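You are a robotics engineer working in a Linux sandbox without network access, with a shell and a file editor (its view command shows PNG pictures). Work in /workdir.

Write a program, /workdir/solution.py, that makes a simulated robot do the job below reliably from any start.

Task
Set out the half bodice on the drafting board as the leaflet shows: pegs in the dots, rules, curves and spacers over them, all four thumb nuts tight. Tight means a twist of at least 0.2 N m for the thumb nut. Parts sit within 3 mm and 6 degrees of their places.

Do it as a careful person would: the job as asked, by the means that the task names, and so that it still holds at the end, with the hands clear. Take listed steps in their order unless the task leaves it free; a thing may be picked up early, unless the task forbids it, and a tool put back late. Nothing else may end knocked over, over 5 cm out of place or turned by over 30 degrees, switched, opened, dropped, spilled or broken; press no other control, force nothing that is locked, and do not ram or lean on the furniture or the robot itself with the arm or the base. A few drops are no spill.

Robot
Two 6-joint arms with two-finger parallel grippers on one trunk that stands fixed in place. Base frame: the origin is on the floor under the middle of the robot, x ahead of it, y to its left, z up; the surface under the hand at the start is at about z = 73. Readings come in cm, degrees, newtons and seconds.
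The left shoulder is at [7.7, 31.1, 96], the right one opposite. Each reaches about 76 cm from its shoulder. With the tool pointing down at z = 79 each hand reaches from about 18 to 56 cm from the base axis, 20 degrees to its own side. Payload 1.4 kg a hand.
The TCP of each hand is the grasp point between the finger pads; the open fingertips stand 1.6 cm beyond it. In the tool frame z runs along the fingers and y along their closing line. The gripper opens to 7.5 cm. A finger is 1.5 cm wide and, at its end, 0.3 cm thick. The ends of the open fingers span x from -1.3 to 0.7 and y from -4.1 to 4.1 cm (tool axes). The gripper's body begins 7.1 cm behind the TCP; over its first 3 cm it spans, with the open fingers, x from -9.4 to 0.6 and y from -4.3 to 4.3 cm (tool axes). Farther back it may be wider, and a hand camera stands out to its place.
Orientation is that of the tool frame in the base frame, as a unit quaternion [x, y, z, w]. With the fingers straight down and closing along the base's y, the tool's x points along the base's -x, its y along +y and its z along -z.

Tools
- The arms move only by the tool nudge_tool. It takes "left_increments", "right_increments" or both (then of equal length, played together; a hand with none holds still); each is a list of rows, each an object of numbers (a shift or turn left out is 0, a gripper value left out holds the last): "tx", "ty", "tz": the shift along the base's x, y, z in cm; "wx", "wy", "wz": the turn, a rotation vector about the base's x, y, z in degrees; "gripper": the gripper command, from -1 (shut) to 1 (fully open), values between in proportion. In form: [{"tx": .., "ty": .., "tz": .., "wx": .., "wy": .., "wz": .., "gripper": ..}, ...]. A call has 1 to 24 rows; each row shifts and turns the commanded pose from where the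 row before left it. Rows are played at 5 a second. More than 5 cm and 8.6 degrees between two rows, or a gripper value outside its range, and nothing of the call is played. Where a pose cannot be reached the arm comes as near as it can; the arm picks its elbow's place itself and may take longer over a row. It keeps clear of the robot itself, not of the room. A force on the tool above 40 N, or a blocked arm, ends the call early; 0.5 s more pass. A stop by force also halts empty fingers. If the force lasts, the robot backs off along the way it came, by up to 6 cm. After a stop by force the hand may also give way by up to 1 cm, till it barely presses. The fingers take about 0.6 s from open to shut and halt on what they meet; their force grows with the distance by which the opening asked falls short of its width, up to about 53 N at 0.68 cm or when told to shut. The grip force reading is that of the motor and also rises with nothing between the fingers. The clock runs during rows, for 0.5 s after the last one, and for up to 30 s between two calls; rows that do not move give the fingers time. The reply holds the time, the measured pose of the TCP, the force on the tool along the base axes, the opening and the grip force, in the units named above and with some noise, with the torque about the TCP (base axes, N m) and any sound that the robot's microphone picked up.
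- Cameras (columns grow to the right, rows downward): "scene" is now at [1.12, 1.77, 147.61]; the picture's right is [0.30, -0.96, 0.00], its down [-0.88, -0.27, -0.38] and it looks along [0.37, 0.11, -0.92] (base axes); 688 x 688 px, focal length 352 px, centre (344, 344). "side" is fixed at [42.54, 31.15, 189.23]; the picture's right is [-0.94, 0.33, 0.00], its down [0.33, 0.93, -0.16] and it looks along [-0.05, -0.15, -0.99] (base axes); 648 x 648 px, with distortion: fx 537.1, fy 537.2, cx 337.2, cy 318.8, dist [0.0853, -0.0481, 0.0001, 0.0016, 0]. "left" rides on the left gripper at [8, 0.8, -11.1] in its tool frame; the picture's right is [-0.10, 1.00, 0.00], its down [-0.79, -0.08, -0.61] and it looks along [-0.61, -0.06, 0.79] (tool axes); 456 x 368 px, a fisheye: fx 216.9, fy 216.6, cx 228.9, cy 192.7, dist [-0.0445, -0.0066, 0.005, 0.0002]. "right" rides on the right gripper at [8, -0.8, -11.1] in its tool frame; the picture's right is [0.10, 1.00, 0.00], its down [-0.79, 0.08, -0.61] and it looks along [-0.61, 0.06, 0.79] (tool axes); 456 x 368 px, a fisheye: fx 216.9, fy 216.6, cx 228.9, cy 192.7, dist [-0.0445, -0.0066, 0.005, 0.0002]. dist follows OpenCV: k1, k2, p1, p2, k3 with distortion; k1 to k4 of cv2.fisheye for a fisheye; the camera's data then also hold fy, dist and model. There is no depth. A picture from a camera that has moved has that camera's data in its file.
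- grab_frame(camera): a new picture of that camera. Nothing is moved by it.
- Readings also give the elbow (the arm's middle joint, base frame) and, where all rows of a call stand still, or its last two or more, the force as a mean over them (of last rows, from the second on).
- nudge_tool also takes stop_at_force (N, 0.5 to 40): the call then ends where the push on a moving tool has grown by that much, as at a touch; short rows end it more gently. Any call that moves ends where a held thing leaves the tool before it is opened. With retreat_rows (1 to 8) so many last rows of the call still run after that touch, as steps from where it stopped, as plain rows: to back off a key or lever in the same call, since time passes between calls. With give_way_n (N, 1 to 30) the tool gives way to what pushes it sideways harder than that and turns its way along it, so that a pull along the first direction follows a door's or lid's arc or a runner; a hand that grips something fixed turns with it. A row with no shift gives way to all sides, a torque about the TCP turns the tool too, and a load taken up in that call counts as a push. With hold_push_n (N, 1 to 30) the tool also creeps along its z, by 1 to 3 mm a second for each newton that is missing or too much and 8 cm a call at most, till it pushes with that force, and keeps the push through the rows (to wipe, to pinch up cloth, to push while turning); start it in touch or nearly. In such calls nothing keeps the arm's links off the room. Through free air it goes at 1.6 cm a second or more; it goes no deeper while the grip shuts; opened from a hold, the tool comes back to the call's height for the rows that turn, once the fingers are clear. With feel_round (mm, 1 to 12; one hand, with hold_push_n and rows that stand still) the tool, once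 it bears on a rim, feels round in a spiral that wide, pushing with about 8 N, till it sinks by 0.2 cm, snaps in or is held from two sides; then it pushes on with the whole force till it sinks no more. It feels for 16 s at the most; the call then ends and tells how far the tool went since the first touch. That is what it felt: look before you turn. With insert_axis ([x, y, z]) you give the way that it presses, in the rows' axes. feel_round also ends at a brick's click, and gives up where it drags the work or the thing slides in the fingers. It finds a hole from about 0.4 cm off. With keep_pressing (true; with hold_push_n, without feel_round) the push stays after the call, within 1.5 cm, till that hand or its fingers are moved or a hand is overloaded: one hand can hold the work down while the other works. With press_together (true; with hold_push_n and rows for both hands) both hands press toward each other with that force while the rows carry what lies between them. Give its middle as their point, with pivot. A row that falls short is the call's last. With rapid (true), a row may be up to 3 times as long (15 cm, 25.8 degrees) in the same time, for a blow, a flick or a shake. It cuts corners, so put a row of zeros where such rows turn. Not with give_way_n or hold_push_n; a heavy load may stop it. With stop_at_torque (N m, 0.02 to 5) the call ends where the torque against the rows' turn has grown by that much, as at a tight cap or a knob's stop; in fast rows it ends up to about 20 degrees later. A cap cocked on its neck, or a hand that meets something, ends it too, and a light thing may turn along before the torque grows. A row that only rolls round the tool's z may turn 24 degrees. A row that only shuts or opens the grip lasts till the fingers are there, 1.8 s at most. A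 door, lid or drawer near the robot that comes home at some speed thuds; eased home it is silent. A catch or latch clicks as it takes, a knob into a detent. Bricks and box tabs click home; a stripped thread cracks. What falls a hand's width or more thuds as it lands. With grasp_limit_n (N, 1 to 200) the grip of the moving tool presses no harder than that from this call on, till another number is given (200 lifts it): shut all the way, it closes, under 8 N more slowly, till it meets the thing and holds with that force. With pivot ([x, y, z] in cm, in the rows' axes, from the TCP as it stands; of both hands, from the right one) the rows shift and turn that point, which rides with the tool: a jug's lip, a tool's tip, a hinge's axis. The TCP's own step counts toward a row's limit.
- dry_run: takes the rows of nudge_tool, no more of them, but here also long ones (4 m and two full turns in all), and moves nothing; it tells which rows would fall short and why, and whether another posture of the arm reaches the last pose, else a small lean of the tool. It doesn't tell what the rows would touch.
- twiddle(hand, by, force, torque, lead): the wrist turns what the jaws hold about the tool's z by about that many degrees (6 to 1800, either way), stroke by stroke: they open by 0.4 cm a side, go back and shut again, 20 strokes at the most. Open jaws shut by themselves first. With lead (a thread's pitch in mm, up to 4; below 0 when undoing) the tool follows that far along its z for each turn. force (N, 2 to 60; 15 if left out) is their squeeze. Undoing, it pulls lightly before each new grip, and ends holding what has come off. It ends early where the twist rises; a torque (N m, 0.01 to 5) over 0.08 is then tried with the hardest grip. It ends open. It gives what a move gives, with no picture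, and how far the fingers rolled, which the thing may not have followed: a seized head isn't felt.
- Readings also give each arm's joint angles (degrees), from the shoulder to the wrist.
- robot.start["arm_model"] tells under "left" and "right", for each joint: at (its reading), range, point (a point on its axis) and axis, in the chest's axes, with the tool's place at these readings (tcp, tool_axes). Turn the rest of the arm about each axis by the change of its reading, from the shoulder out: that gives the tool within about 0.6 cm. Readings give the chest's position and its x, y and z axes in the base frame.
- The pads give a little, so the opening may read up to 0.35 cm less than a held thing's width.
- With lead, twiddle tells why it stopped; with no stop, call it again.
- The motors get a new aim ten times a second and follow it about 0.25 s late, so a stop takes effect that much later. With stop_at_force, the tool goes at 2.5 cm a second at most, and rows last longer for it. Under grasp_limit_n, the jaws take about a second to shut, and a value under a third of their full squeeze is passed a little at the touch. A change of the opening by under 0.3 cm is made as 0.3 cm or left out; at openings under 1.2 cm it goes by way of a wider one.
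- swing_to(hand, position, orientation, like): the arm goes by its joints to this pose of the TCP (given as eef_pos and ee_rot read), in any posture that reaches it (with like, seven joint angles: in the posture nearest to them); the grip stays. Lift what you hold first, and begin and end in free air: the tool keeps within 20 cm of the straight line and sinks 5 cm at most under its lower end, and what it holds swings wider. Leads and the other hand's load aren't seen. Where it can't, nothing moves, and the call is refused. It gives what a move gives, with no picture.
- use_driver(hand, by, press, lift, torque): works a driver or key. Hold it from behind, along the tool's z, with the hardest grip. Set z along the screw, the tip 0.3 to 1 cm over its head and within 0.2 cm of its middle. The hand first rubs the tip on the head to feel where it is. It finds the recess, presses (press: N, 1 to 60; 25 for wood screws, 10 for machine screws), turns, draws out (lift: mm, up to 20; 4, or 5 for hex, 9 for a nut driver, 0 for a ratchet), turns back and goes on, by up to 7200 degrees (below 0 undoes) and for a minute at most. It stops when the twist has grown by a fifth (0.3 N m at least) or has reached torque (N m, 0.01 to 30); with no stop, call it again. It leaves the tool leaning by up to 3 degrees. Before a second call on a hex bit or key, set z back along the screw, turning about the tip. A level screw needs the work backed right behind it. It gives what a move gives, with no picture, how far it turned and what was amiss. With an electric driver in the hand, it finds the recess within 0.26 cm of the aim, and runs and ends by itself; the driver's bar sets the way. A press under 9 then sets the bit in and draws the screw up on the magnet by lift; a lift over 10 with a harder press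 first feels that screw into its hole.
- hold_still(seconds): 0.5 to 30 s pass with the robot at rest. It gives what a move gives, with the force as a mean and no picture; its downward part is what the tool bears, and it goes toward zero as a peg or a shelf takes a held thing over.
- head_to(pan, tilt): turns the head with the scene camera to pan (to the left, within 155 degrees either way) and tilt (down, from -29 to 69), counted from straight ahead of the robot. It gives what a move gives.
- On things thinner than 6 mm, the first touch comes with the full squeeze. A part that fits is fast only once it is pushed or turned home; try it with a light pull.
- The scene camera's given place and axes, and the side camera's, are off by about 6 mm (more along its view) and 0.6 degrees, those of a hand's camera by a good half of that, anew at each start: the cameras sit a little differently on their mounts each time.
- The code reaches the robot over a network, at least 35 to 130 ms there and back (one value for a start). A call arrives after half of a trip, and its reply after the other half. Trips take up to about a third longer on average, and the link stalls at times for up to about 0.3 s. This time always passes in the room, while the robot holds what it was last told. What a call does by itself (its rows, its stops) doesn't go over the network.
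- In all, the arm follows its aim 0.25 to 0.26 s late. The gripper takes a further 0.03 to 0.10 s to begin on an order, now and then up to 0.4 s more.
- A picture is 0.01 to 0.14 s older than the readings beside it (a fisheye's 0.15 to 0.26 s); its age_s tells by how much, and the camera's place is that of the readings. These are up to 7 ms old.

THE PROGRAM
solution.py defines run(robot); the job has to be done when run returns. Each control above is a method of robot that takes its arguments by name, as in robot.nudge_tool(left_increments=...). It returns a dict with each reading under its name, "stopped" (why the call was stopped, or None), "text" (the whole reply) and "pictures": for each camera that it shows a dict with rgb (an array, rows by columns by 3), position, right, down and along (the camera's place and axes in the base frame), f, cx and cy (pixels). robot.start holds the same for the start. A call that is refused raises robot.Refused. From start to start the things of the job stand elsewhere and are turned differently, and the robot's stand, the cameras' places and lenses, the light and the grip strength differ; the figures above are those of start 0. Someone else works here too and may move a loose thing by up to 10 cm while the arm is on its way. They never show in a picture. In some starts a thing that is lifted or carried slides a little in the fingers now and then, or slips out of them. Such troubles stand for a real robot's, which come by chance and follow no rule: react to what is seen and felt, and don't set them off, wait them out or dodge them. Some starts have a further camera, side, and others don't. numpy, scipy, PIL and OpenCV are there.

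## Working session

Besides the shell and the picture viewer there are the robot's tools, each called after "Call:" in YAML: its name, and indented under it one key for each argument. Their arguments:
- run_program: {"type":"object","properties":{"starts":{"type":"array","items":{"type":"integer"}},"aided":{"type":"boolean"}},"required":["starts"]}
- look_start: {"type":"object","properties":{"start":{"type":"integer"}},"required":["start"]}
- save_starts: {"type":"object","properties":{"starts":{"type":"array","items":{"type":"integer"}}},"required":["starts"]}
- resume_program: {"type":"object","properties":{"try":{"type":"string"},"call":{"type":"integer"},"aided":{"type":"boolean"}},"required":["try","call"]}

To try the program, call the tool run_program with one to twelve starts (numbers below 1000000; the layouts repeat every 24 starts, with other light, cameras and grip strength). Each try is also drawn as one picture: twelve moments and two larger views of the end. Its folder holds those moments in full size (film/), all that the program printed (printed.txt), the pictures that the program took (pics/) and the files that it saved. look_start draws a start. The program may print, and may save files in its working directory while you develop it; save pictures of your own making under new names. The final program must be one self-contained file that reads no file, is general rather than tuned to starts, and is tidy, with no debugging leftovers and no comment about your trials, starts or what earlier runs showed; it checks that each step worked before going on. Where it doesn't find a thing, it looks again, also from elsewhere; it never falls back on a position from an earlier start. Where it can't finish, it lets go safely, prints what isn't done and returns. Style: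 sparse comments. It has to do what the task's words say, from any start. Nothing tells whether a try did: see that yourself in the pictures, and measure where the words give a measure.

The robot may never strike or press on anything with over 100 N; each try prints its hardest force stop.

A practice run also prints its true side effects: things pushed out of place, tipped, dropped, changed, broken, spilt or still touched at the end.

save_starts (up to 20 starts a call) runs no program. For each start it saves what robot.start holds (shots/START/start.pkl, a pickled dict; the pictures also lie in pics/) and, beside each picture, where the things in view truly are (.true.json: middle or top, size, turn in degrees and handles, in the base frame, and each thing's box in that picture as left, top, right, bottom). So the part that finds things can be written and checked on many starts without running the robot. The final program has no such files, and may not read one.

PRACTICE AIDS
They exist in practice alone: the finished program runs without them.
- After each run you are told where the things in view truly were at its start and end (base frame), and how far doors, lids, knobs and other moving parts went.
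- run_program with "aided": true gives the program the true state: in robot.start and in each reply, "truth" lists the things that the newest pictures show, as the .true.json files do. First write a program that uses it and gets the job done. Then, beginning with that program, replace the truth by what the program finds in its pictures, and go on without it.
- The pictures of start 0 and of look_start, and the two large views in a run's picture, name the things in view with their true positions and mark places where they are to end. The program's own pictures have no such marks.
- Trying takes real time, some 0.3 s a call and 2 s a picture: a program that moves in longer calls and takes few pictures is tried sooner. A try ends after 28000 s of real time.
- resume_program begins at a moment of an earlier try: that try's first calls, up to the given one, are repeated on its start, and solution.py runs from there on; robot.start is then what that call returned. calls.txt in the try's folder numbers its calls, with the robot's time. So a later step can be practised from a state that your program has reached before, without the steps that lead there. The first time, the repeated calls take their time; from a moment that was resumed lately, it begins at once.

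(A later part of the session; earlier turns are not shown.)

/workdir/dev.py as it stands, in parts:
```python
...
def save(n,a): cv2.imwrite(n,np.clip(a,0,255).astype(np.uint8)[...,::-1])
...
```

```bash
cd /workdir; ls runs | tail -14; ls runs/046_start120/pics | sed -n 1,5p; ls runs/046_start120/pics | grep -E '^(7[3-8][0-9])_' | grep png | tr '\n' ' '; wc -l src/*.py
```

```text
045_start118
045_start119
046_start120
046_start121
046_start122
046_start123
046_start124
046_start125
046_start126
046_start127
046_start128
046_start129
046_start130
046_start131
000_left.json
000_left.png
000_right.json
000_right.png
000_scene.json
738_left.png 744_right.png 746_right.png 749_right.png 761_right.png 764_right.png 768_right.png 771_scene.png 775_right.png 777_right.png 781_right.png 784_right.png 788_right.png    141 src/a_geom.py
    96 src/b_kin.py
   168 src/c_parts.py
   268 src/d_pic.py
   230 src/e_arm.py
   365 src/f_table.py
   241 src/g_plan.py
   326 src/h_stock.py
   386 src/i_hands.py
    83 src/j_job.py
  2304 total
```

```bash
cd /workdir; cat src/h_stock.py
```

```text
# ---------------------------------------------------------------- finding the loose things

def find_pegs(picture, centre, radius):
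    """Likely poses of upright pegs round centre, the best first."""
    side = unit(np.cross(UP, picture.place[:3, 3] - centre))
    shaft = np.outer(np.linspace(1.9, 4.3, 7), UP)
    ends = np.outer((0.2, 0.7, 5.0, 5.4), UP)
    X = np.vstack([shaft - 0.15 * side, shaft + 0.15 * side, shaft - 0.75 * side, shaft + 0.75 * side, ends])
    weights = np.r_[[1 / 14] * 14, [-1 / 18] * 18]
    steps = np.arange(-radius, radius, 0.15)
    places = centre + vec(steps[:, None], steps, 0)
    gold = np.minimum(picture.colour(GOLD, True) / 0.2, 1) * picture.open
    score = (picture.sample(gold, picture.pixel(places[:, :, None] + X)) @ weights).astype(np.float32)
    score = cv2.GaussianBlur(score, (0, 0), 1)
    return [shift(places[p]) for p in summits(score, 17, 0.35)]


def right_way_round(picture, shape, T):
    """Turn a rule end for end if its middle hole shows at the other place."""
    if shape.lopsided:
        spots = apply(T, np.array([1, -1])[:, None, None] * (shape.holes[1] + ring(0, 0.2, 6)[0]) + UP * THICK)
        beside = spots + 0.8 * (T @ flat(0, 0, 0, shape.headings[0]))[:3, 1] * np.array([1, -1] * 3)[:, None]
        hole, face = (picture.sample(picture.grey, picture.pixel(X)) for X in (spots, beside))
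        here, there = (hole / (face + 1)).mean(1)
        if picture.shows(spots).all() and there < min(here - 0.1, 0.85):
            return T @ flat(0, 0, 0, np.pi)
    return T


def least_share(shape):
    """How much of a thing's outline has to be made out."""
    return {PEG: 0.32, SPACER: 0.32, NUT: 0.42}.get(shape, 0.5)


def best_fits(views, shape, guesses, doubt, reaches):
    fits = [fit_part(views, shape, T, shift(apply(T, shape.middle)), doubt, reaches) for T in guesses]
    note("fits", [(round(float(share), 2), count, int(deg(lean_of(T)))) for T, share, count in fits])  #D
    return best_first((count, T) for T, share, count in fits if share > least_share(shape) and count > 25)[:1]


def fallen_slabs(views, shape, site, relief):
    guesses = [T for view in views for z in (TABLE, TABLE + 1.4, TOP + 0.6)
               for _, T in find_slabs(view, shape, square(site, 11), z)[:1]]
    return best_fits(views, shape, guesses, (0.2, 0.2, 0.1, 1.5, 1.5, 1.5), (14, 10, 6, 4, 2.5, 1.5))


def fallen_pegs(views, shape, site, relief):
    """A peg in any attitude: the line on which most lies of what all views show as narrow and gold."""
    step = 0.2
    steps = np.arange(-9, 9, step)
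    X = vec(site[0, 3] + steps[:, None, None], site[1, 3] + steps[:, None], np.arange(TABLE - 1, TOP + 6, step))
    gold, seen = [], []
    for view in views:
        image = cv2.morphologyEx(np.minimum(view.colour(GOLD, True) / 0.2, 1), cv2.MORPH_TOPHAT, np.ones((17, 17)))
        seen.append(relief.shown(view, X))
        gold.append(np.where(seen[-1], view.sample(image, view.pixel(X)), 1))
    solid = gaussian_filter(np.min(gold, 0) * np.minimum(np.sum(seen, 0) / 2, 1) ** 2 * (relief.height(X) < X[..., 2]), 1.2)
    cells = np.transpose(np.unravel_index(np.argsort(-solid, axis=None)[:1500], solid.shape))
    R = np.array([about(2, yaw) @ about(1, lean) for lean in rad(np.arange(0, 91, 9))
                  for yaw in np.linspace(0, 2 * np.pi, 1 + int(40 * np.sin(lean)), endpoint=False)])
    score = 0
    for along in np.linspace(-2, 2, 9) / step:
        at = np.rint(cells[:, None] + along * R[:, :, 2]).astype(int).clip(0, np.array(solid.shape) - 1)
        score = score + solid[at[..., 0], at[..., 1], at[..., 2]] / 9
    i, j = np.unravel_index(score.argmax(), score.shape)
    note("hull", score.max(), X[tuple(cells[i])], R[j][:, 2])  #D
    guesses = [pose(R[j], X[tuple(cells[i])]) @ shift(-shape.middle)] if score.max() > 0.2 else []
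    return best_fits(views, shape, guesses, (0.15, 0.15, 0.15, 0.3, 0.3, 0.5), (4, 2.5, 1.5))


def likeness(fields, shape, T, relief):
    """How well the edges and the colour of a nut or spacer at T show in the views; each may be off by some pixels."""
    slips = grid(*[np.arange(-5, 5.1, 0.5)] * 2)
    total, count, colours = 0, 20, []
    for view, field in fields.items():
        X, D = shape.creases(view.eye(T))
        shown = relief.shown(view, apply(T, X))
        if shown.sum() > 5:
            uv, _, n = view.edge_axes(T, X[shown], D[shown])
            doubled = np.c_[n[:, 0] ** 2 - n[:, 1] ** 2, 2 * n.prod(1)]
            scores = np.sum(view.sample(field, uv + slips[:, None]) * doubled, (1, 2))
            best = np.argmax(scores * (1 - 0.003 * np.sum(slips ** 2, 1)))
            total, count = total + scores[best], count + shown.sum()
            rgb = view.sample(view.rgb, view.pixel(apply(T, 0.7 * X[shown] + 0.3 * shape.middle)) + slips[best])
            colours += list(np.ptp(rgb, axis=1) > 0.2 * (rgb.mean(1) + 20))
    return (total / count + 0.03 * (np.sin(lean_of(T)) < 0.01)) * np.mean(np.r_[colours, shape is NUT] == (shape is NUT))


def fallen_discs(views, shape, site, relief):
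    """For each spot that looks like a nut or spacer, its likeliest attitude."""
    spots, found = [], []
    for view in views:
        for T in disc_spots(view, shape, square(site, 11), TABLE + 1)[:5]:
            eye = view.place[:3, 3]
            ray = eye + np.outer(np.arange(8, 50, 0.1), unit(T[:3, 3] + 0.6 * shape.height * UP - eye))
            spot = ray[np.argmax(ray[:, 2] < relief.height(ray) + 0.8)]
            spot[2] = relief.height(spot)
            if all(norm(spot - other) > 0.8 for other in spots):
                spots.append(spot)
    attitudes = [flat(0, 0, 0, yaw) @ tipped(shape, lean) for lean in rad(np.arange(0, 181 if shape is NUT else 91, 30))
                 for yaw in rad(np.arange(0, 360, 30 if np.sin(lean) > 0.1 else 360))]
    match, fields = rim_matcher(views, shape), {view: view.edge_field() for view in views}
    doubt = (0.15, 0.15, 0.15, 0.3, 0.3, 0.05)
    for spot in spots:
        guesses = [T for _, T in best_first(hit for A in attitudes for hit in match(shift(spot) @ A, 0.8, 0.13)[:1])]
        poses = [T for T in guesses if np.sin(lean_of(T)) < 0.1]
        poses += [fit_part(views, shape, T, shift(apply(T, shape.middle)), doubt, (4, 2.5, 1.5))[0]
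                  for T in guesses[:4] if np.sin(lean_of(T)) > 0.1]
        found += best_first((likeness(fields, shape, T, relief), T) for T in poses)[:1]
    note("discs", [(round(float(s), 2), apply(T, shape.middle), int(deg(lean_of(T)))) for s, T in best_first(found)])  #D
    return [(score, T) for score, T in found if score > 0.33]


def come_to_rest(shape, T, relief):
    """A measured pose, made level and set on the ground where it is nearly so. A round thing's y is made level."""
    middle, axis = apply(T, shape.middle), T[:3, 2] * (1 if shape is NUT else np.sign(T[2, 2]))
    lean = np.arccos(axis[2].clip(-1, 1))
    if shape.round:
        square_lean = np.pi / 2 * round(2 * lean / np.pi)
        lean = square_lean if abs(lean - square_lean) < rad(8 if shape is PEG else 12) else lean
        T = pose(about(2, np.arctan2(axis[1], axis[0])) @ about(1, lean), middle) @ shift(-shape.middle)
    X = apply(T, shape.hull)
    grounds = np.r_[relief.height(X), relief.height(X) - 1.4] if shape is PEG and lean == 0 else relief.height(X)
    ground = grounds[np.abs(grounds - X[:, 2].min()).argmin()]
    unpropped = np.ptp(relief.height(X, 0)) < 0.1 or np.abs(apply(T, shape.core)[:, 2] - ground - THICK / 2).max() < 0.25
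    if lean == 0 if shape.round else unpropped and lean < rad(25):
        return levelled(T, ground)
    return lift(ground - X[:, 2].min()) @ T if shape.round and abs(ground - X[:, 2].min()) < 0.5 else T


def find_fallen(views, shape, site, relief):
    """Poses of such things round site, however they lie, from several views."""
    finder, poses = fallen_pegs if shape is PEG else fallen_discs if shape.round else fallen_slabs, []
    for _, T in best_first(finder(views, shape, site, relief)):
        core = apply(T, shape.core)
        buried = np.mean(relief.height(core) > core[:, 2] + 0.2) > 0.5
        if not buried and all(norm(apply(T - other, shape.middle)) > 0.8 * shape.width for other in poses):
            poses.append(come_to_rest(shape, T, relief))
    return poses


class Stock(Table):
    def __init__(self, robot):
        super().__init__(robot)
        self.things = [Thing(name, shape) for name, (shape, _) in PARTS.items()]
        for name, shape, count in (("peg", PEG, 5), ("nut", NUT, 4), ("spacer", SPACER, 3)):
            self.things += [Thing(name, shape) for _ in range(count)]
        self.letdowns, self.mishaps = [], []

    def loose(self, shape):
        return [thing for thing in self.things if thing.shape is shape and thing.place is None]

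    def doubts(self, shape, T):
        """How often such a thing was looked for at T in vain."""
        return sum(sought is shape and apart(T, spot) < 1.5 for sought, spot in self.letdowns)

    def on_board(self, T):
        return (np.abs((inv(self.board) @ T)[:2, 3]) < BOARD[2, :2]).all()

    def spot_lying(self, picture, shape):
        """Poses of such things on the table or on the board, the likeliest first."""
        everything = picture.open.copy()
        hide_prism(picture, apply(self.board, BOARD), TOP - 0.5, TOP)
        find = find_discs if shape.round else find_slabs
        found = find(picture, shape, WORK_AREA, TABLE)
        picture.open = everything - picture.open
        found += [(score, T) for score, T in find(picture, shape, WORK_AREA, TOP) if self.on_board(T)
                  and norm(apply(self.board, list(PINS.values()))[:, :2] - T[:2, 3], axis=1).min() > 1.2]
        picture.open = everything
        found = [(score - 0.1 * self.doubts(shape, T), T) for score, T in found]
        return [T for score, T in best_first(found) if score > {NUT: 0.7, SPACER: 0.45}.get(shape, 0.35)]

    def locate(self, picture, things):
        shape = things[0].shape
        for thing in things:
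            thing.pose = None
        for thing, T in zip(things, self.spot_lying(picture, shape)):
            T = fit_part([picture], shape, T, T, (1e-4, 1e-4, 0.03, 0.3, 0.3, 1e-3), (2, 1.5))[0]
            thing.pose = right_way_round(picture, shape, T)
            hide_thing(picture, shape, T, -0.1)

    def take_stock(self):
        """Find all that is not yet in its place, with the head camera."""
        picture = self.scene()
        self.follow_board(picture)
        hide_prism(picture, apply(self.leaflet, LEAFLET), TABLE, LEAFLET_TOP)
        for thing in self.things:
            if thing.place is not None or thing.traced:
                hide_thing(picture, thing.shape, thing.pose)
        for shape in [shape for shape, _ in PARTS.values()] + [PEG, NUT, SPACER]:
            things = [thing for thing in self.loose(shape) if not thing.traced]
            if shape is PEG:
                self.spot_rack(picture)
            elif things:
                self.locate(picture, things)
        note("stock", [(t.name, None if t.pose is None else t.pose[:3, 3]) for t in self.things if t.place is None])  #D

    def spot_rack(self, picture):
        rack = find_rack(picture)
        if rack is None:
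            return
        if self.rack is not None and rack[:3, 0] @ self.rack[:3, 0] < 0:
            rack = rack @ flat(0, 0, 0, np.pi)
        for k, peg in enumerate(thing for thing in self.things if thing.shape is PEG):
            if not peg.lifted:
                peg.pose = shift(apply(rack, (4.0 * k - 8, 0, PEG_IN_RACK - TABLE)))
        self.rack = rack
        hide_prism(picture, apply(rack, RACK * (1, 0.8, 1)), TABLE + 1, RACK_TOP + (1.5 if self.loose(PEG) else 0))

    def nudge_rack(self, step, measured):
        self.rack = step @ self.rack
        for peg in self.loose(PEG):
            if peg is not measured and not peg.lifted and peg.pose is not None:
                peg.pose = step @ peg.pose

    def lose(self, thing, T):
        """Note that a thing may lie anywhere near T now, and in any attitude."""
        thing.pose, thing.place, thing.traced = None, None, False
        self.mishaps.append((thing.shape, T))

    def views_of(self, site):
        """Up to three hand pictures of a place, from different sides."""
        yaw, tilt, far = grid(rad(np.arange(0, 360, 15)), rad((-15, 0, 15, 28, 40)), (21, 27)).T
        past_fingers = unit(vec(-1, 0, 4))
        T = flat(*site[:2, 3], TOP, yaw) @ pose(pointing(0, tilt)) @ shift(-LENS - np.outer(far, past_fingers))
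        sides, relief, tours = move(T[:, :3, :3], past_fingers), self.relief(), []
        for arm in self.arms:
            cramped = np.maximum(PLATE_X - apply(T, BODY)[..., 0].min(1), 0)
            costs = pose_costs(arm, relief, T, 7.5) + (tilt / 0.4) ** 2 + far / 3 + 2 * cramped
            total, chosen = arm.parked, []
            while len(chosen) < 3 and np.isfinite(costs).any():
                chosen.append(costs.argmin())
                total += costs.min() - 100
                gaps = norm(sides - sides[chosen[-1]], axis=1)
                costs = costs + np.where(gaps < 0.15, np.inf, 60 * np.maximum(0.6 - gaps, 0) ** 2)
            tours.append((total, arm, T[chosen]))
        _, arm, tour = min(tours, key=lambda tour: tour[0])
        views = []
        for T in tour:
            self.travel(arm, T, 7.5)
            arm.hold()
            views.append(arm.look())
        return views

    def look_round(self, shape, site):
        """Look closely for such things near site. Tells whether one was found that had been missing."""
        missing = [thing for thing in self.loose(shape) if thing.pose is None]
        views = self.views_of(site) if missing or shape is not PEG else []
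        if views and shape is PEG and not missing[0].lifted:
            self.spot_rack(views[0])
        elif len(views) > 1:
            for thing in self.things:
                if thing.shape is shape and thing.pose is not None and (shape is PEG or thing.place is not None):
                    for view in views:
                        hide_thing(view, shape, thing.pose, 0)
            for view in views: note("round", view, None, None)  #D
            checkpoint(self); NOTES.append(("site", CLOCK["calls"], site, None, self.loose(shape)[0].name, None))  #D
            for T in find_fallen(views, shape, site, self.relief(*self.loose(shape))):
                self.assign(shape, right_way_round(views[0], shape, T))
        return any(thing.pose is not None for thing in missing)

    def assign(self, shape, T):
        """Take T for the thing that was thought to be there, else for a missing one."""
        things = self.loose(shape)
        near = [thing for thing in things if thing.pose is not None and apart(thing.pose, T) < 2 and shape is not PEG]
        for thing in (near + [thing for thing in things if thing.pose is None])[:1]:
            thing.pose, thing.traced = T, True
            note("FOUND", thing.name, apply(T, shape.middle), T[2, 3], "lean", deg(lean_of(T)), "yaw", deg(yaw_of(T))); truth_note(thing.name)  #D

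    def hunt(self, shape):
        """Go over the table with the hand cameras for a thing that the head camera does not show."""
        lost = min(self.loose(shape), key=lambda thing: thing.pose is not None)
        last = self.board if lost.pose is None else lost.pose
        lost.pose, lost.traced = None, False
        sites = flat(*grid((28, 45, 62), range(-45, 82, 17)).T, TABLE, 0)
        if not any(self.look_round(shape, site) for site in sorted([last, *sites], key=lambda T: apart(T, last))):
            self.letdowns = []

    def measure(self, picture, thing, search):
        """A loose thing's pose in a hand picture, or None. Someone may have moved it, a rule even along itself."""
        shape, known = thing.shape, thing.pose
        if not thing.traced:
            self.hide_known(picture, only_placed=True)
        z, guesses = known[2, 3], []
        doubt = (rad(0.2), rad(0.2), 1e-4 if shape.round else 0.04, 0.4, 0.4, {NUT: 0.2, SPACER: 0.1}.get(shape, 0.03))
        floor = z + (1.5 if shape is PEG else -0.1)
        if askew(known):
            doubt, floor = (rad(0.5), rad(0.5), rad(2), 0.3, 0.3, 0.03), 0
        elif not shape.round:
            yaws = yaw_of(known) + rad(np.arange(-30, 31, 3))
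            guesses = [T for _, T in find_slabs(picture, shape, square(known, 11), z, yaws)[:3]]
        elif search and shape is PEG:
            guesses = find_pegs(picture, known[:3, 3], 3)
        elif shape is SPACER:
            guesses = [T for _, T in rim_matcher([picture], shape)(known, 3)[:3]]
        elif search:
            guesses = [T for _, T in find_discs(picture, shape, square(known, 4), z)[:3]]
        others, fits = [other.pose for other in self.loose(shape) if other.pose is not None], []
        for guess in sorted(guesses, key=lambda T: apart(T, known))[:3] + [known]:
            if all(apart(guess, other) >= apart(guess, known) for other in others):
                frame = flat(*apply(guess, shape.middle), yaw_of(guess))
                T, share, count = fit_part([picture], shape, guess, frame, doubt, (6, 4, 2.5, 1.5), floor)
                note("sight", picture, thing, T, share, count, "moved", (T[:2, 3] - known[:2, 3]) * 10, deg(wrap(yaw_of(T) - yaw_of(known))))  #D
                if share > least_share(shape) * (1 if search or shape is not NUT else 0.8) and count >= 7:
                    fits.append((count * (1.25 - 0.25 / share) + 4 * (apart(T, known) < 0.7), T))
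                    if shape.round:
                        break
        if not fits:
            return None
        T = best_first(fits)[0][1]
        return right_way_round(picture, shape, T if askew(known) else levelled(T, z))

    def sight(self, arm, thing, search):
        known, T = thing.pose, self.measure(arm.look(), thing, search)
        if T is None:
            arm.hold(4)
            T = self.measure(arm.look(), thing, search)
        if T is None:
            self.letdowns.append((thing.shape, known))
            self.lose(thing, known)
            raise Trouble(f"the {thing.name} is not where it was")
        thing.pose = T
        if thing.shape is PEG and search and not thing.lifted:
            self.nudge_rack(shift((T - known)[:3, 3]), thing)
```

```bash
cd /workdir; python3 - <<'E'
from PIL import Image
import numpy as np
p='runs/046_start120/pics/'
n=['744_right','749_right','761_right','764_right','768_right','775_right']
im=[np.array(Image.open(p+k+'.png').convert('RGB')) for k in n]
Image.fromarray(np.vstack([np.hstack(im[:3]),np.hstack(im[3:])])).save('v/a.png')
E
cat runs/046_start120/printed.txt | head -40; sed -n 685,725p runs/046_start120/calls.txt | cut -c1-200
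```

```text
Trying again for the pink part: the pink slipped out of the fingers.
Trying again for the pink part: the pink is not where it was.
Trying again for the pink part: the pink is not where it was.
Trying again for the pink part: the pink is not where it was.
Trying again for the pink part: nothing for the pink part is in sight and in reach.
Trying again for the pink part: the pink is not where it was.
Trying again for the pink part: the pink is not where it was.
Trying again for the pink part: the pink is not where it was.
Trying again for the pink part: nothing for the pink part is in sight and in reach.
Trying again for the pink part: the pink is not where it was.
Trying again for the pink part: the pink is not where it was.
Trying again for the pink part: the pink is not where it was.
Trying again for the pink part: nothing for the pink part is in sight and in reach.
Trying again for the pink part: the pink is not where it was.
Trying again for the pink part: the pink is not where it was.
Trying again for the pink part: the pink is not where it was.
Gave up: the pink part could not be set. Not done: the pink part, the teal part, the thumb nut at the waist point, the thumb nut at the side point, the thumb nut at the nape point, the thumb nut at the under point.
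685 1176.5 s nudge_tool
686 1181.8 s nudge_tool
687 1184.2 s nudge_tool
688 1185.1 s nudge_tool
689 1185.2 s grab_frame
690 1187.6 s nudge_tool
691 1187.6 s grab_frame
692 1188.8 s nudge_tool
693 1190.6 s nudge_tool
694 1190.6 s grab_frame
695 1192.5 s nudge_tool
696 1193.8 s nudge_tool
697 1195.2 s nudge_tool
698 1196.5 s nudge_tool
699 1198.1 s nudge_tool
700 1200.8 s nudge_tool
701 1201.6 s swing_to
702 1202.9 s nudge_tool
703 1206.9 s nudge_tool
704 1207.8 s nudge_tool
705 1207.9 s grab_frame
706 1212.9 s nudge_tool
707 1213.8 s nudge_tool
708 1213.9 s grab_frame
709 1219.4 s nudge_tool
710 1223.1 s nudge_tool
711 1224.1 s nudge_tool
712 1224.1 s grab_frame
713 1230.1 s nudge_tool
714 1232.5 s nudge_tool
715 1232.5 s grab_frame
716 1239.2 s nudge_tool
717 1242.4 s nudge_tool
718 1243.3 s nudge_tool
719 1243.4 s grab_frame
720 1244.8 s nudge_tool
721 1244.8 s grab_frame
722 1246.5 s nudge_tool
723 1249.6 s nudge_tool
724 1250.6 s nudge_tool
725 1250.6 s grab_frame
```

View /workdir/v/a.png

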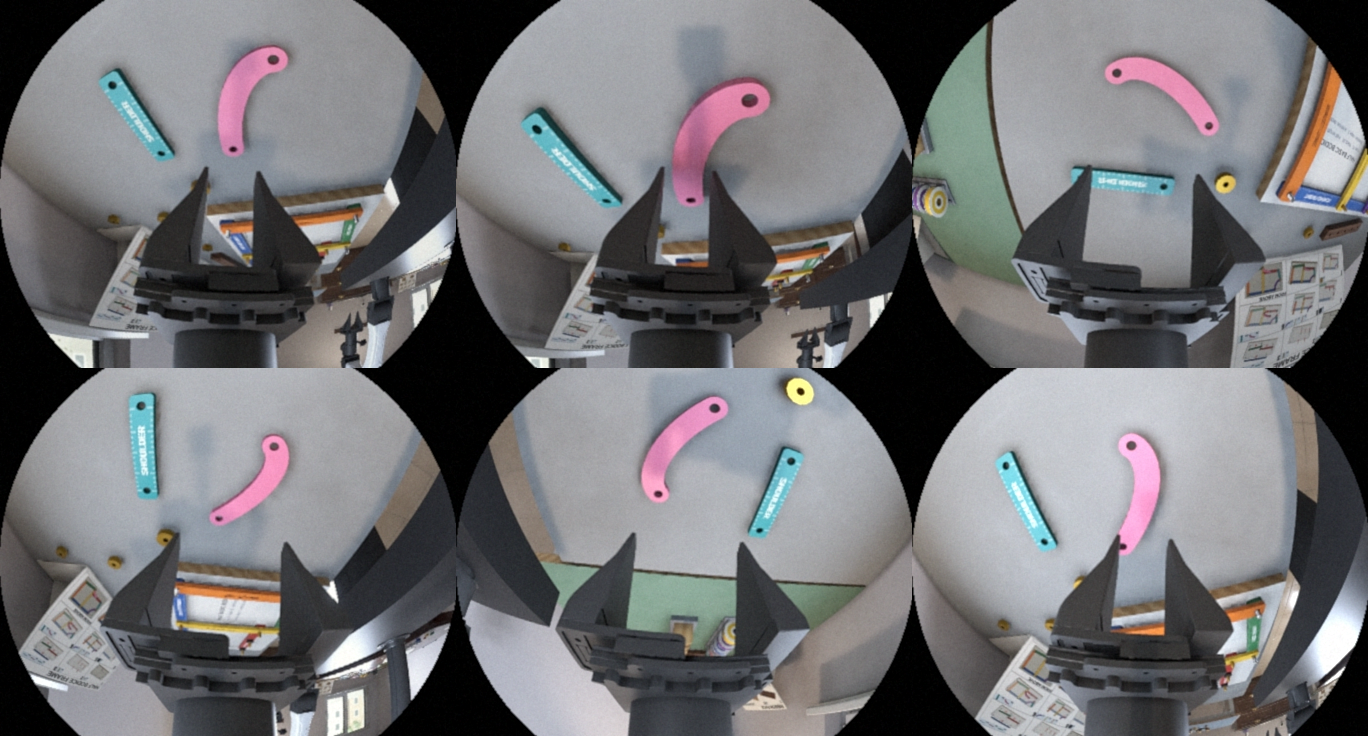

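```bash
cd /workdir; cat src/i_hands.py src/j_job.py
```

```text
# ---------------------------------------------------------------- taking and putting

SLIDES = [(0.4, 0), (-0.4, 0), (0.8, 0), (-0.8, 0), (0, 3), (0, -3), (0, 6), (0, -6)]
PECKS = vec((0, 0, 1, -1, 0, 0, 2, -2), (0, 0, 0, 0, 0.8, -0.8, 0, 0), 0) * 0.12


def gripped(grip, start, tool):
    """A part's pose in the tool's frame once the jaws have squared it up between them."""
    off = shift(-PAD[0]) @ inv(start @ grip) @ tool @ shift(PAD[0])
    kept = pose(about(1, rotvec(off[:3, :3])[1]), off[:3, 3] * (1, 0, 1))
    return inv(grip @ shift(PAD[0]) @ kept @ shift(-PAD[0]))


def turned_like(shape, T, model):
    """T, turned as near to model as the part's symmetry allows."""
    if shape.round and not askew(T):
        return flat(*T[:3, 3], yaw_of(model))
    turned = T @ turns(shape)
    return turned[norm((turned - model)[:, :3, :3], axis=(1, 2)).argmin()]


def underside(shape, T):
    return apply(T, shape.hull)[:, 2].min()


def holding(arm, shape):
    return abs(arm.opening - shape.width + 0.12) < 0.35


class Hands(Stock):
    def approach(self, leg, thing):
        """Bring the fingertips just over a thing, by sight. Gives its pose; None if it lies otherwise than planned."""
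        arm, shape = leg.arm, thing.shape
        opening = 0 if leg.kind == "drag" else gape(shape)
        tips = lowest_corner(leg.start @ leg.grip, opening)
        depth = apply(leg.start, shape.hull)[:, 2].max() - tips
        self.travel(arm, lift(max(CARRY - tips, depth + 2.5)) @ leg.start @ leg.grip, opening)
        arm.hold()
        self.sight(arm, thing, True)
        for attempt in range(5):
            start = turned_like(shape, thing.pose, leg.start)
            if (apart(start, leg.start) > 1.5 or norm(rotvec((inv(start) @ leg.start)[:3, :3])) > rad(10)
                    or slack(arm.solve(start @ leg.grip)) < -2):
                self.rise(arm)
                return None
            T = lift(depth + 0.8) @ start @ leg.grip
            if attempt == 4 or attempt and norm((apply(T, PAD) - apply(arm.tool, PAD))[:, :2]) < 0.25:
                return start
            if attempt:
                arm.line(lift(2) @ T, rest=0)
            arm.line(T, rest=3)
            if not self.relief(thing).screens(start @ leg.grip):
                self.sight(arm, thing, False)

    @staticmethod
    def come_down(arm, T):
        """Land at T from above; the joints' friction is taken up better each time."""
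        for attempt in range(3):
            if attempt:
                arm.line(lift(1.8) @ T, rest=0)
            arm.line(T, speed=1.3, rest=3)
            note("land", (apply(arm.tool, PAD) - apply(T, PAD))[0] * 10)  #D
            if norm((apply(arm.tool, PAD) - apply(T, PAD))[0, :2]) < 0.25:
                return

    def take(self, leg, thing, start):
        """Grip a thing, with the fingertips down on what it stands on, and lift it."""
        arm, shape = leg.arm, thing.shape
        T = start @ leg.grip
        ground = lowest_corner(T, gape(shape))
        grounded = self.relief(thing).depth(apply(T, finger_points(gape(shape), FINGER[:1])), 0) > -0.12
        self.come_down(arm, arm.raised(T, 0.45 * grounded, PAD))
        over = arm.touch(ground) if grounded else 0
        if over > 0.6:
            self.lose(thing, start)
            raise Trouble(f"the fingers came down on something beside the {thing.name}")
        arm.hold(5, opening=0)
        note("grip", thing.name, "over", over, "off", (apply(arm.tool, PAD) - apply(T, PAD))[0] * 10, "width", arm.opening)  #D
        if not holding(arm, shape):
            self.lose(thing, start)
            raise Trouble(f"the fingers did not close on the {thing.name}")
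        settled = lift((grounded and over > -0.6) * (ground - lowest_corner(arm.tool, arm.opening))) @ arm.tool
        arm.gripped = gripped(leg.grip, start, settled)
        arm.load, arm.origin = (thing, arm.gripped), settled @ arm.gripped
        thing.lifted = True
        if shape is PEG:
            arm.line(lift(2.2) @ arm.tool, speed=0.7, rest=0, free=False)
        self.rise(arm)

    def drag(self, leg, thing, start):
        arm, way = leg.arm, (leg.end - leg.start)[:3, 3]
        T = start @ leg.grip
        self.come_down(arm, arm.raised(T, 0.45, PAD))
        arm.touch(lowest_corner(T, 0))
        note("drag", way, (arm.tool - T)[:3, 3] * 10)  #D
        arm.line(shift(way - 0.8 * UP) @ arm.tool, speed=0.6, rest=1, free=False)
        note("dragged", (arm.tool - T)[:3, 3] - way, arm.reply[arm.hand + "_ft_force"])  #D
        self.lose(thing, shift(way) @ start)
        self.rise(arm)

    def rise(self, arm):
        T = arm.tool
        lowest = apply(T, PAD)[0, 2] - 0.5 if arm.load is None else underside(arm.load[0].shape, T @ arm.load[1])
        if lowest < CARRY - 0.5:
            arm.line(lift(CARRY - lowest) @ T, rest=0)

    def let_go(self, arm, opening):
        arm.load = None
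        arm.hold(4, opening=opening)
        self.rise(arm)

    @staticmethod
    def see_peg(arm):
        """Measure how far a held peg's tip hangs to one side. Brass behind it lengthens it, hence two pictures."""
        tool, (peg, held), slides = arm.tool, arm.load, []
        ahead = about(2, yaw_of(tool))[:, 0]
        for aside in (2, 0):
            arm.line(tool @ shift((0, aside * np.sign(tool[0, 1]), 0)), rest=3)
            picture = arm.look()
            slides.append(picture.peg_tip(arm.tool @ held, ahead))
        T, slide = arm.tool @ held, np.clip(min(slides), -1, 1)
        T = pose(rot(np.cross(ahead, UP) * slide / PEG_LENGTH) @ T[:3, :3], T[:3, 3] + slide * ahead)
        note("held", picture, peg, T, 1.0, 0, "slide", slide * 10, "lean", deg(ahead @ T[:3, 2]), np.array(slides) * 10)  #D
        truth_note("peg")  #D
        arm.load = peg, inv(arm.tool) @ T
        return picture

    @staticmethod
    def see_load(arm, picture):
        """Measure how the load sits in the fingers; it may have slid or tipped between the pads."""
        thing, tool = arm.load[0], arm.tool
        shape = thing.shape
        frame = pose(about(2, yaw_of(tool)), apply(tool, PAD)[0])
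        doubt = (rad(0.4), rad(1.2), 1e-4 if shape.round else rad(0.7), 0.2, 0.1, 0.04)

        def refit(start):
            return fit_part([picture], shape, start, frame, doubt, (3, 2, 1.5))

        expected, moved = tool @ arm.gripped, False
        T, share, count = refit(expected)
        if share <= 0.92:
            starts = [frame @ pose(about(1, rad(tip)), (slide, 0, 0)) @ inv(frame) @ expected for slide, tip in SLIDES]
            rival = max(map(refit, starts), key=lambda result: result[2])
            moved = (0.75 if shape.round else 0.9) * rival[2] - 3 > count
            if moved:
                unslid = refit(shift(frame[:3, 0] * (frame[:3, 0] @ (expected - rival[0])[:3, 3])) @ rival[0])
                T, share, count = rival if rival[2] > unslid[2] + 4 else unslid
        note("held", picture, thing, T, share, count, [int(moved)], "moved", (inv(frame) @ T @ inv(expected) @ frame)[:3, 3] * 10, deg(rotvec((inv(frame) @ T @ inv(expected) @ frame)[:3, :3])))  #D
        if share > (0.36 if shape is SPACER else 0.45):
            arm.load = thing, inv(tool) @ T
            if moved:
                arm.gripped = arm.load[1]

    def check_load(self, arm):
        thing = arm.load[0]
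        if not holding(arm, thing.shape):
            raise Trouble(f"the {thing.name} slipped out of the fingers")
        tumbled = thing.shape.round and askew(thing.pose)
        if thing.shape is PEG and not tumbled and (arm.tool @ arm.load[1])[2, 3] > TOP + 1.8:
            return self.see_peg(arm)
        picture = arm.look()
        if thing.shape is not PEG and not tumbled:
            self.see_load(arm, picture)
        return picture

    def inspect(self, arm, board):
        """From one picture: how the load sits in the fingers, and where the board is. board is where it was last seen."""
        thing, picture = arm.load[0], self.check_load(arm)
        hide_thing(picture, thing.shape, arm.tool @ arm.load[1])
        self.hide_known(picture, thing)
        seen = self.see_board(picture)
        note("board", picture, None, seen, *picture.quality[:2], "moved", None if seen is None else apply(seen @ inv(self.board), arm.tool[:3, 3]) * 10 - arm.tool[:3, 3] * 10)  #D
        if seen is None and picture.shows(apply(self.board, LINES[0])).sum() > 80:
            raise Trouble("the board is not where it was")
        return board if seen is None else seen

    def carry_over(self, arm, T):
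        self.travel(arm, lift(max(CARRY - underside(arm.load[0].shape, T), 3)) @ T @ inv(arm.load[1]))
        arm.hold()

    def lay_down(self, arm, end):
        thing = arm.load[0]
        self.carry_over(arm, end)
        self.check_load(arm)
        arm.line(lift(2.0 if thing.shape is PEG else 1.0) @ end @ inv(arm.load[1]))
        self.push_down(arm, end)
        if askew(thing.pose):
            self.lose(thing, end)
        else:
            thing.pose = levelled(arm.tool @ arm.load[1], end[2, 3])
        self.let_go(arm, gape(thing.shape))

    def line_up(self, arm, board, entry, mouths):
        """Bring the load's holes right over the mouths, by sight. Gives the board's pose as last seen."""
        shape = arm.load[0].shape
        gap = 0.5 + 0.022 * norm(mouths[-1] - mouths[0])
        for attempt in range(7):
            points, targets = apply(arm.load[1], shape.holes), apply(board, mouths)
            step, _, miss = arm.wrist_step(points, targets)
            over = (apply(arm.tool, points) - targets)[:, 2].min()
            note("aim", "step", deg(step), "miss", miss * 10, "over", over)  #D
            if not 0.5 * gap < over < gap + 0.7 or np.abs(step).max() > rad(1.5):
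                hover = arm.raised(board @ entry @ inv(arm.load[1]), gap, points)
                if over < gap + 1.5:
                    arm.line(lift(2) @ hover, rest=0)
                arm.line(hover, rest=3)
            elif miss < 0.07 or attempt == 6:
                break
            else:
                arm.trim(points, targets, 0.04)
            board = self.inspect(arm, board)
        return board

    def seat(self, leg, thing, place):
        """Bring the held thing's holes onto the pins, or a peg's tip into its hole."""
        arm, shape = leg.arm, thing.shape
        end = inv(self.board) @ leg.end
        order = norm((apply(end, shape.holes)[:, None] - place.mouths)[..., :2], axis=2).argmin(1)
        mouths = place.mouths[order] - 0.05 * UP
        span = mouths[-1] - mouths[0]
        entry = pose(rot(np.cross(span, UP) * span[2] / (span @ span + 1e-9)) @ end[:3, :3])
        entry[:3, 3] = (mouths - apply(entry, shape.holes))[[0, -1]].mean(0)
        self.carry_over(arm, leg.end)
        board = self.inspect(arm, self.board)
        for peck in PECKS @ about(2, yaw_of(leg.end @ leg.grip) - yaw_of(board)).T:
            board = self.line_up(arm, board, shift(peck) @ entry, mouths + peck)
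            points, targets = apply(arm.load[1], shape.holes), apply(board, mouths)
            z = targets[:, 2].mean()
            depth = z - arm.dip(points.mean(0), z - 0.55)
            shallowest = (targets - apply(arm.tool, points))[:, 2].min()
            note("dip", depth, shallowest, arm.arc_misses(arm.q, points, targets).ravel() * 10, arm.reply[arm.hand + "_ft_force"])  #D
            if shape is NUT and depth > 0.07 and self.catch_thread(arm, board @ end, z):
                return board @ end
            if shape is not NUT and depth > 0.25 and self.push_home(arm, board @ end, z, shape.holes[place.studs[order]]):
                return board @ end
            arm.look(); note("MISSED", thing.name); truth_note(thing.name)  #D
            height = apply(arm.tool, points)[:, 2].mean()
            if z - height < 0.55:
                higher = inv(arm.tool) @ lift(0.7 * np.clip(shallowest - 0.08, -0.4, 0.4)) @ arm.tool
                arm.gripped, arm.load = higher @ arm.gripped, (thing, higher @ arm.load[1])
            arm.line(lift(z + 3 - height) @ arm.tool, rest=2)
            board = self.inspect(arm, board)
        raise Trouble(f"the {thing.name} does not go on")

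    def push_down(self, arm, goal):
        """Lower the load to goal in short steps. Gives how far over it the load stops."""
        held = arm.load[1]
        left = (arm.tool @ held)[2, 3] - goal[2, 3]
        for _ in range(8):
            arm.line(lift(max(left - 1.1, -0.5)) @ goal @ inv(held), speed=0.6, rest=1, free=False)
            before, left = left, (arm.tool @ held)[2, 3] - goal[2, 3]
            note("down", left, (inv(goal) @ arm.tool @ held)[:2, 3] * 10, deg(rotvec((inv(goal) @ arm.tool @ held)[:3, :3])), arm.reply[arm.hand + "_ft_force"])  #D
            if left > before - 0.15 or left < 0.05:
                break
        return left

    def push_home(self, arm, goal, z, on_studs):
        """Push the load down from the mouths at height z. A hole may catch on a stud's ledge and has to be rocked off it."""
        if arm.load[0].shape is PEG:
            return self.push_down(arm, lift(0.2) @ goal) < 0.4 and apart(arm.tool @ arm.load[1], goal) < 0.5
        left, held = self.push_down(arm, goal), arm.load[1]
        for force in (4, 6, 7) if len(on_studs) and goal[2, 3] + left < z - 0.55 else ():
            arm.look(); truth_note(arm.load[0].name)  #D
            for point in apply(held, on_studs):
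                arm.rock(point, force)
            note("rocked", force, (arm.tool @ held)[2, 3] - goal[2, 3], (inv(goal) @ arm.tool @ held)[:2, 3] * 10)  #D
            if apart(arm.tool @ held, goal) > 0.9:
                return False
            left = self.push_down(arm, goal)
            if left < 0.2:
                break
        return left < 0.3 and apart(arm.tool @ held, goal) < 0.5

    def catch_thread(self, arm, seat, stud_top):
        """Turn the held nut with a light push. True if it has sunk onto its stud."""
        held = arm.load[1]
        yaws = turning_room(arm, self.relief(arm.load[0]), seat, inv(held))
        height = stud_top - seat[2, 3]
        last = yaws[-1] if len(yaws) else nut_yaw(arm, seat) - 0.5
        wind(arm, seat, inv(held), last, (height - 0.5, height - 0.8), free=False)
        sunk = stud_top - (arm.tool @ held)[2, 3]
        note("thread", sunk, (inv(seat) @ arm.tool @ held)[:2, 3] * 10, arm.reply[arm.hand + "_ft_force"], arm.reply[arm.hand + "_moment"])  #D
        return sunk > 0.25 and apart(arm.tool @ held, seat) < 0.5

    def confirm(self, arm, thing):
        """Let go, and look whether the thing lies in its place."""
        shape = thing.shape
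        self.let_go(arm, shape.width + 0.8)
        for _ in range(2):
            arm.hold()
            picture = arm.look()
            fingers = picture.open.copy()
            self.hide_known(picture)
            board = self.see_board(picture)
            goal = (self.board if board is None else board) @ thing.place.pose
            picture.open = fingers
            doubt = (rad(1), rad(1), 1e-4 if shape.round else rad(1), 0.2, 0.2, 0.2)
            share = fit_part([picture], shape, goal, goal, doubt, (4, 2.5, 1.5), TOP)[1]
            T, _, count = fit_part([picture], shape, goal, goal, doubt, (4, 2.5, 1.5), TOP)  #D
            note("confirm", picture, thing, T, share, count, board is not None, (inv(goal) @ T)[:3, 3] * 10, deg(rotvec((inv(goal) @ T)[:3, :3])))  #D
            truth_note(thing.name)  #D
            if share > (0.55 if shape is PEG else least_share(shape)) or thing.tight:
                return
            arm.line(lift(4) @ arm.tool)
        self.lose(thing, thing.pose)
        raise Trouble(f"the {thing.name} does not lie in its place")

    def run_down(self, thing):
        """Screw a nut down, stroke by stroke, and tighten it."""
        relief, seat, (G, own) = self.relief(thing), thing.pose, grips(NUT)
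        options = [(arm, grip, turning_room(arm, relief, seat, grip), cost + 0.7 * arm.parked)
                   for arm in self.arms for grip, cost in zip(G, own)]
        arm, grip, yaws, _ = min(options, key=lambda option: option[3] + 80 / (len(option[2]) + 0.01))
        if len(yaws) < 5:
            raise Trouble("there is no room to turn the nut")
        yaws = yaws[thing.spared:max(len(yaws) - thing.spared, thing.spared + 4)]
        note("strokes", arm.hand, deg(tilt_of(grip)), deg(yaws[0] - yaws[-1]), deg(arm.solve(round_nut(seat, yaws[[0, -1]], grip))).round().tolist())  #D
        if apart(arm.tool @ inv(grip), seat) > 0.5 or abs(arm.tool[2, 2] - grip[2, 2]) > 0.01 or not holding(arm, NUT):
            self.clear_hands()
            self.travel(arm, round_nut(seat, yaws[0], grip, 4.5), gape(NUT) + 1.2)
            arm.line(round_nut(seat, yaws[0], grip), speed=1.0)
        snug, begun = False, thing.turned
        while thing.turned < begun + rad(3000):
            back = dict(rapid=True, rest=2, free=thing.turned < rad(500), regrip=gape(NUT) + 0.5)
            if not any(wind(arm, seat, grip, yaws[0], **back) for _ in range(2)):
                thing.spared += 2
                raise Trouble("the hand could not swing round the nut")
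            note("back", (arm.tool @ inv(grip))[:3, 3] - seat[:3, 3], arm.opening)  #D
            if not holding(arm, NUT):
                self.confirm(arm, thing)
                raise Trouble("the fingers missed the nut")
            if snug and tighten(arm, seat, grip):
                thing.tight = True
                return arm
            brisk = thing.turned + yaws[0] - yaws[-1] < rad(1850)
            snug = not wind(arm, seat, grip, yaws[-1], rapid=brisk, rest=0, free=False, stop_at_torque=0.25)
            thing.turned += yaws[0] - nut_yaw(arm, seat)
            note("cw", deg(thing.turned), (arm.tool @ inv(grip))[:3, 3] - seat[:3, 3], arm.opening, arm.reply[arm.hand + "_ft_force"], arm.reply[arm.hand + "_moment"])  #D
        raise Trouble("the nut does not get tight")

    def set_aside(self, arm):
        """Lay the load on the bare board, or else back where it came from."""
        thing, held = arm.load
        self.rise(arm)
        self.follow_board(self.scene())
        relief = self.relief(thing)
        places = resting_places(self.board, relief, thing.shape)
        costs, ends = grip_costs(arm, relief, thing.shape, places, inv(held)[None], gape(thing.shape))
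        self.lay_down(arm, ends[costs.argmin(), 0] if np.isfinite(costs).any() else arm.origin)

    def clear_hands(self):
        for arm in self.arms:
            if arm.load is not None and holding(arm, arm.load[0].shape):
                self.set_aside(arm)
            elif not arm.parked:
                if arm.load is not None:
                    self.lose(arm.load[0], arm.tool @ arm.load[1])
                self.let_go(arm, arm.opening + 1 if arm.opening > 0.4 else 0)


def nut_yaw(arm, seat):
    x, y = seat[:2, 3] - arm.foot[:2]
    return np.arctan2(y, x) + wrap(yaw_of(arm.tool) + np.pi - np.arctan2(y, x))


def wind(arm, seat, grip, yaw, heights=(NUT_HOLD, NUT_HOLD), rapid=False, rest=1, **options):
    """Swing the hand round a stud."""
    start = nut_yaw(arm, seat)
    n = int(abs(deg(yaw - start)) / (14 if rapid else 7.5)) + 2
    t = (np.arange(1, n + 1) / n + eased(n)) / 2 if rapid else np.linspace(0.04, 1, n)
    path = round_nut(seat, start + t * (yaw - start), grip, np.interp(t, (0, 1), heights))
    return arm.follow(arm.solve(path), rest, rapid=rapid, **options)


def tighten(arm, seat, grip):
    """Turn on in small steps till the wrist feels twice the twist that is asked for, on top of its own friction."""
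    start, twists = nut_yaw(arm, seat), []
    for step in rad(np.arange(2, 30, 2)):
        arm.follow([arm.solve(round_nut(seat, start - step, grip))], free=False)
        twists.append(arm.reply[arm.hand + "_moment"][2])
        if min(twists[-2:]) > 0.5 and len(twists) > 1:
            break
    note("tighten", twists)  #D
    return max(twists) > 0.42


# ---------------------------------------------------------------- the job

class Job(Hands):
    def choose(self, place):
        """The thing that is easiest to bring to a place, and the first leg of its way."""
        options = [(plan(self.arms, self.relief(thing), self.board, thing, self.board @ place.pose), thing)
                   for thing in self.loose(place.shape) if thing.pose is not None]
        rated = [(leg.cost + 6 * self.doubts(place.shape, thing.pose) + 40 * askew(thing.pose), leg, thing)
                 for leg, thing in options if leg is not None]
        return min(rated, key=lambda option: option[0])[1:] if rated else (None, None)

    def bring(self, place):
        """Take one leg toward filling a place. Gives the arm that filled it, if one did."""
        leg, thing = self.choose(place)
        if leg is None:
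            self.hunt(place.shape)
            leg, thing = self.choose(place)
        if leg is None:
            raise Trouble(f"nothing for {place.name} is in sight and in reach")
        arm = leg.arm
        note("PLAN", place.name, arm.hand, leg.kind, leg.cost, "tilt", deg(tilt_of(leg.start @ leg.grip)), deg(tilt_of(leg.end @ leg.grip)), deg(lean_of(leg.start)), deg(lean_of(leg.end)), deg(arm.solve(leg.start @ leg.grip)).round(), deg(arm.solve(leg.end @ leg.grip)).round())  #D
        start = self.approach(leg, thing)
        if start is None:
            return None
        if leg.kind == "drag":
            return self.drag(leg, thing, start)
        self.take(leg, thing, start)
        if leg.kind == "relay":
            return self.lay_down(arm, leg.end)
        try:
            self.seat(leg, thing, place)
        except Trouble:
            if holding(arm, thing.shape) or apart(arm.tool @ arm.load[1], leg.end) > 0.6:
                raise
        thing.place, thing.pose, arm.load = place, self.board @ place.pose, None
        return arm

    def set_out(self, place):
        """Fill one place. After any trouble the hands are freed and the table is looked over anew."""
        upset = False
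        for _ in range(16):
            checkpoint(self)  #D
            try:
                if upset:
                    self.clear_hands()
                while self.mishaps:
                    upset |= not self.look_round(*self.mishaps.pop())
                if upset:
                    self.take_stock()
                    upset = False
                arm = None if any(thing.place is place for thing in self.things) else self.bring(place)
                for thing in self.things:
                    if thing.place is place:
                        return self.confirm(self.run_down(thing) if place.shape is NUT else arm, thing)
            except (Trouble, self.robot.Refused) as trouble:
                note("TROUBLE", trouble)  #D
                print(f"Trying again for {place.name}: {trouble}.")
                upset = True
        raise Trouble(f"{place.name} could not be set")

    def withdraw(self):
        for _ in range(3):
            try:
                self.clear_hands()
                return self.park_all()
            except (Trouble, self.robot.Refused) as trouble:
                print(f"Trying again to withdraw: {trouble}.")


def run(robot):
    job, to_do = Job(robot), list(STEPS)
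    try:
        job.survey()
        job.take_stock()
        while to_do:
            job.set_out(to_do[0])
            to_do.pop(0)
        print("The half bodice is set out and its nuts are tight.")
    except Exception as trouble:
        print(f"Gave up: {trouble}. Not done: {', '.join(place.name for place in to_do)}.")
    job.withdraw()
```

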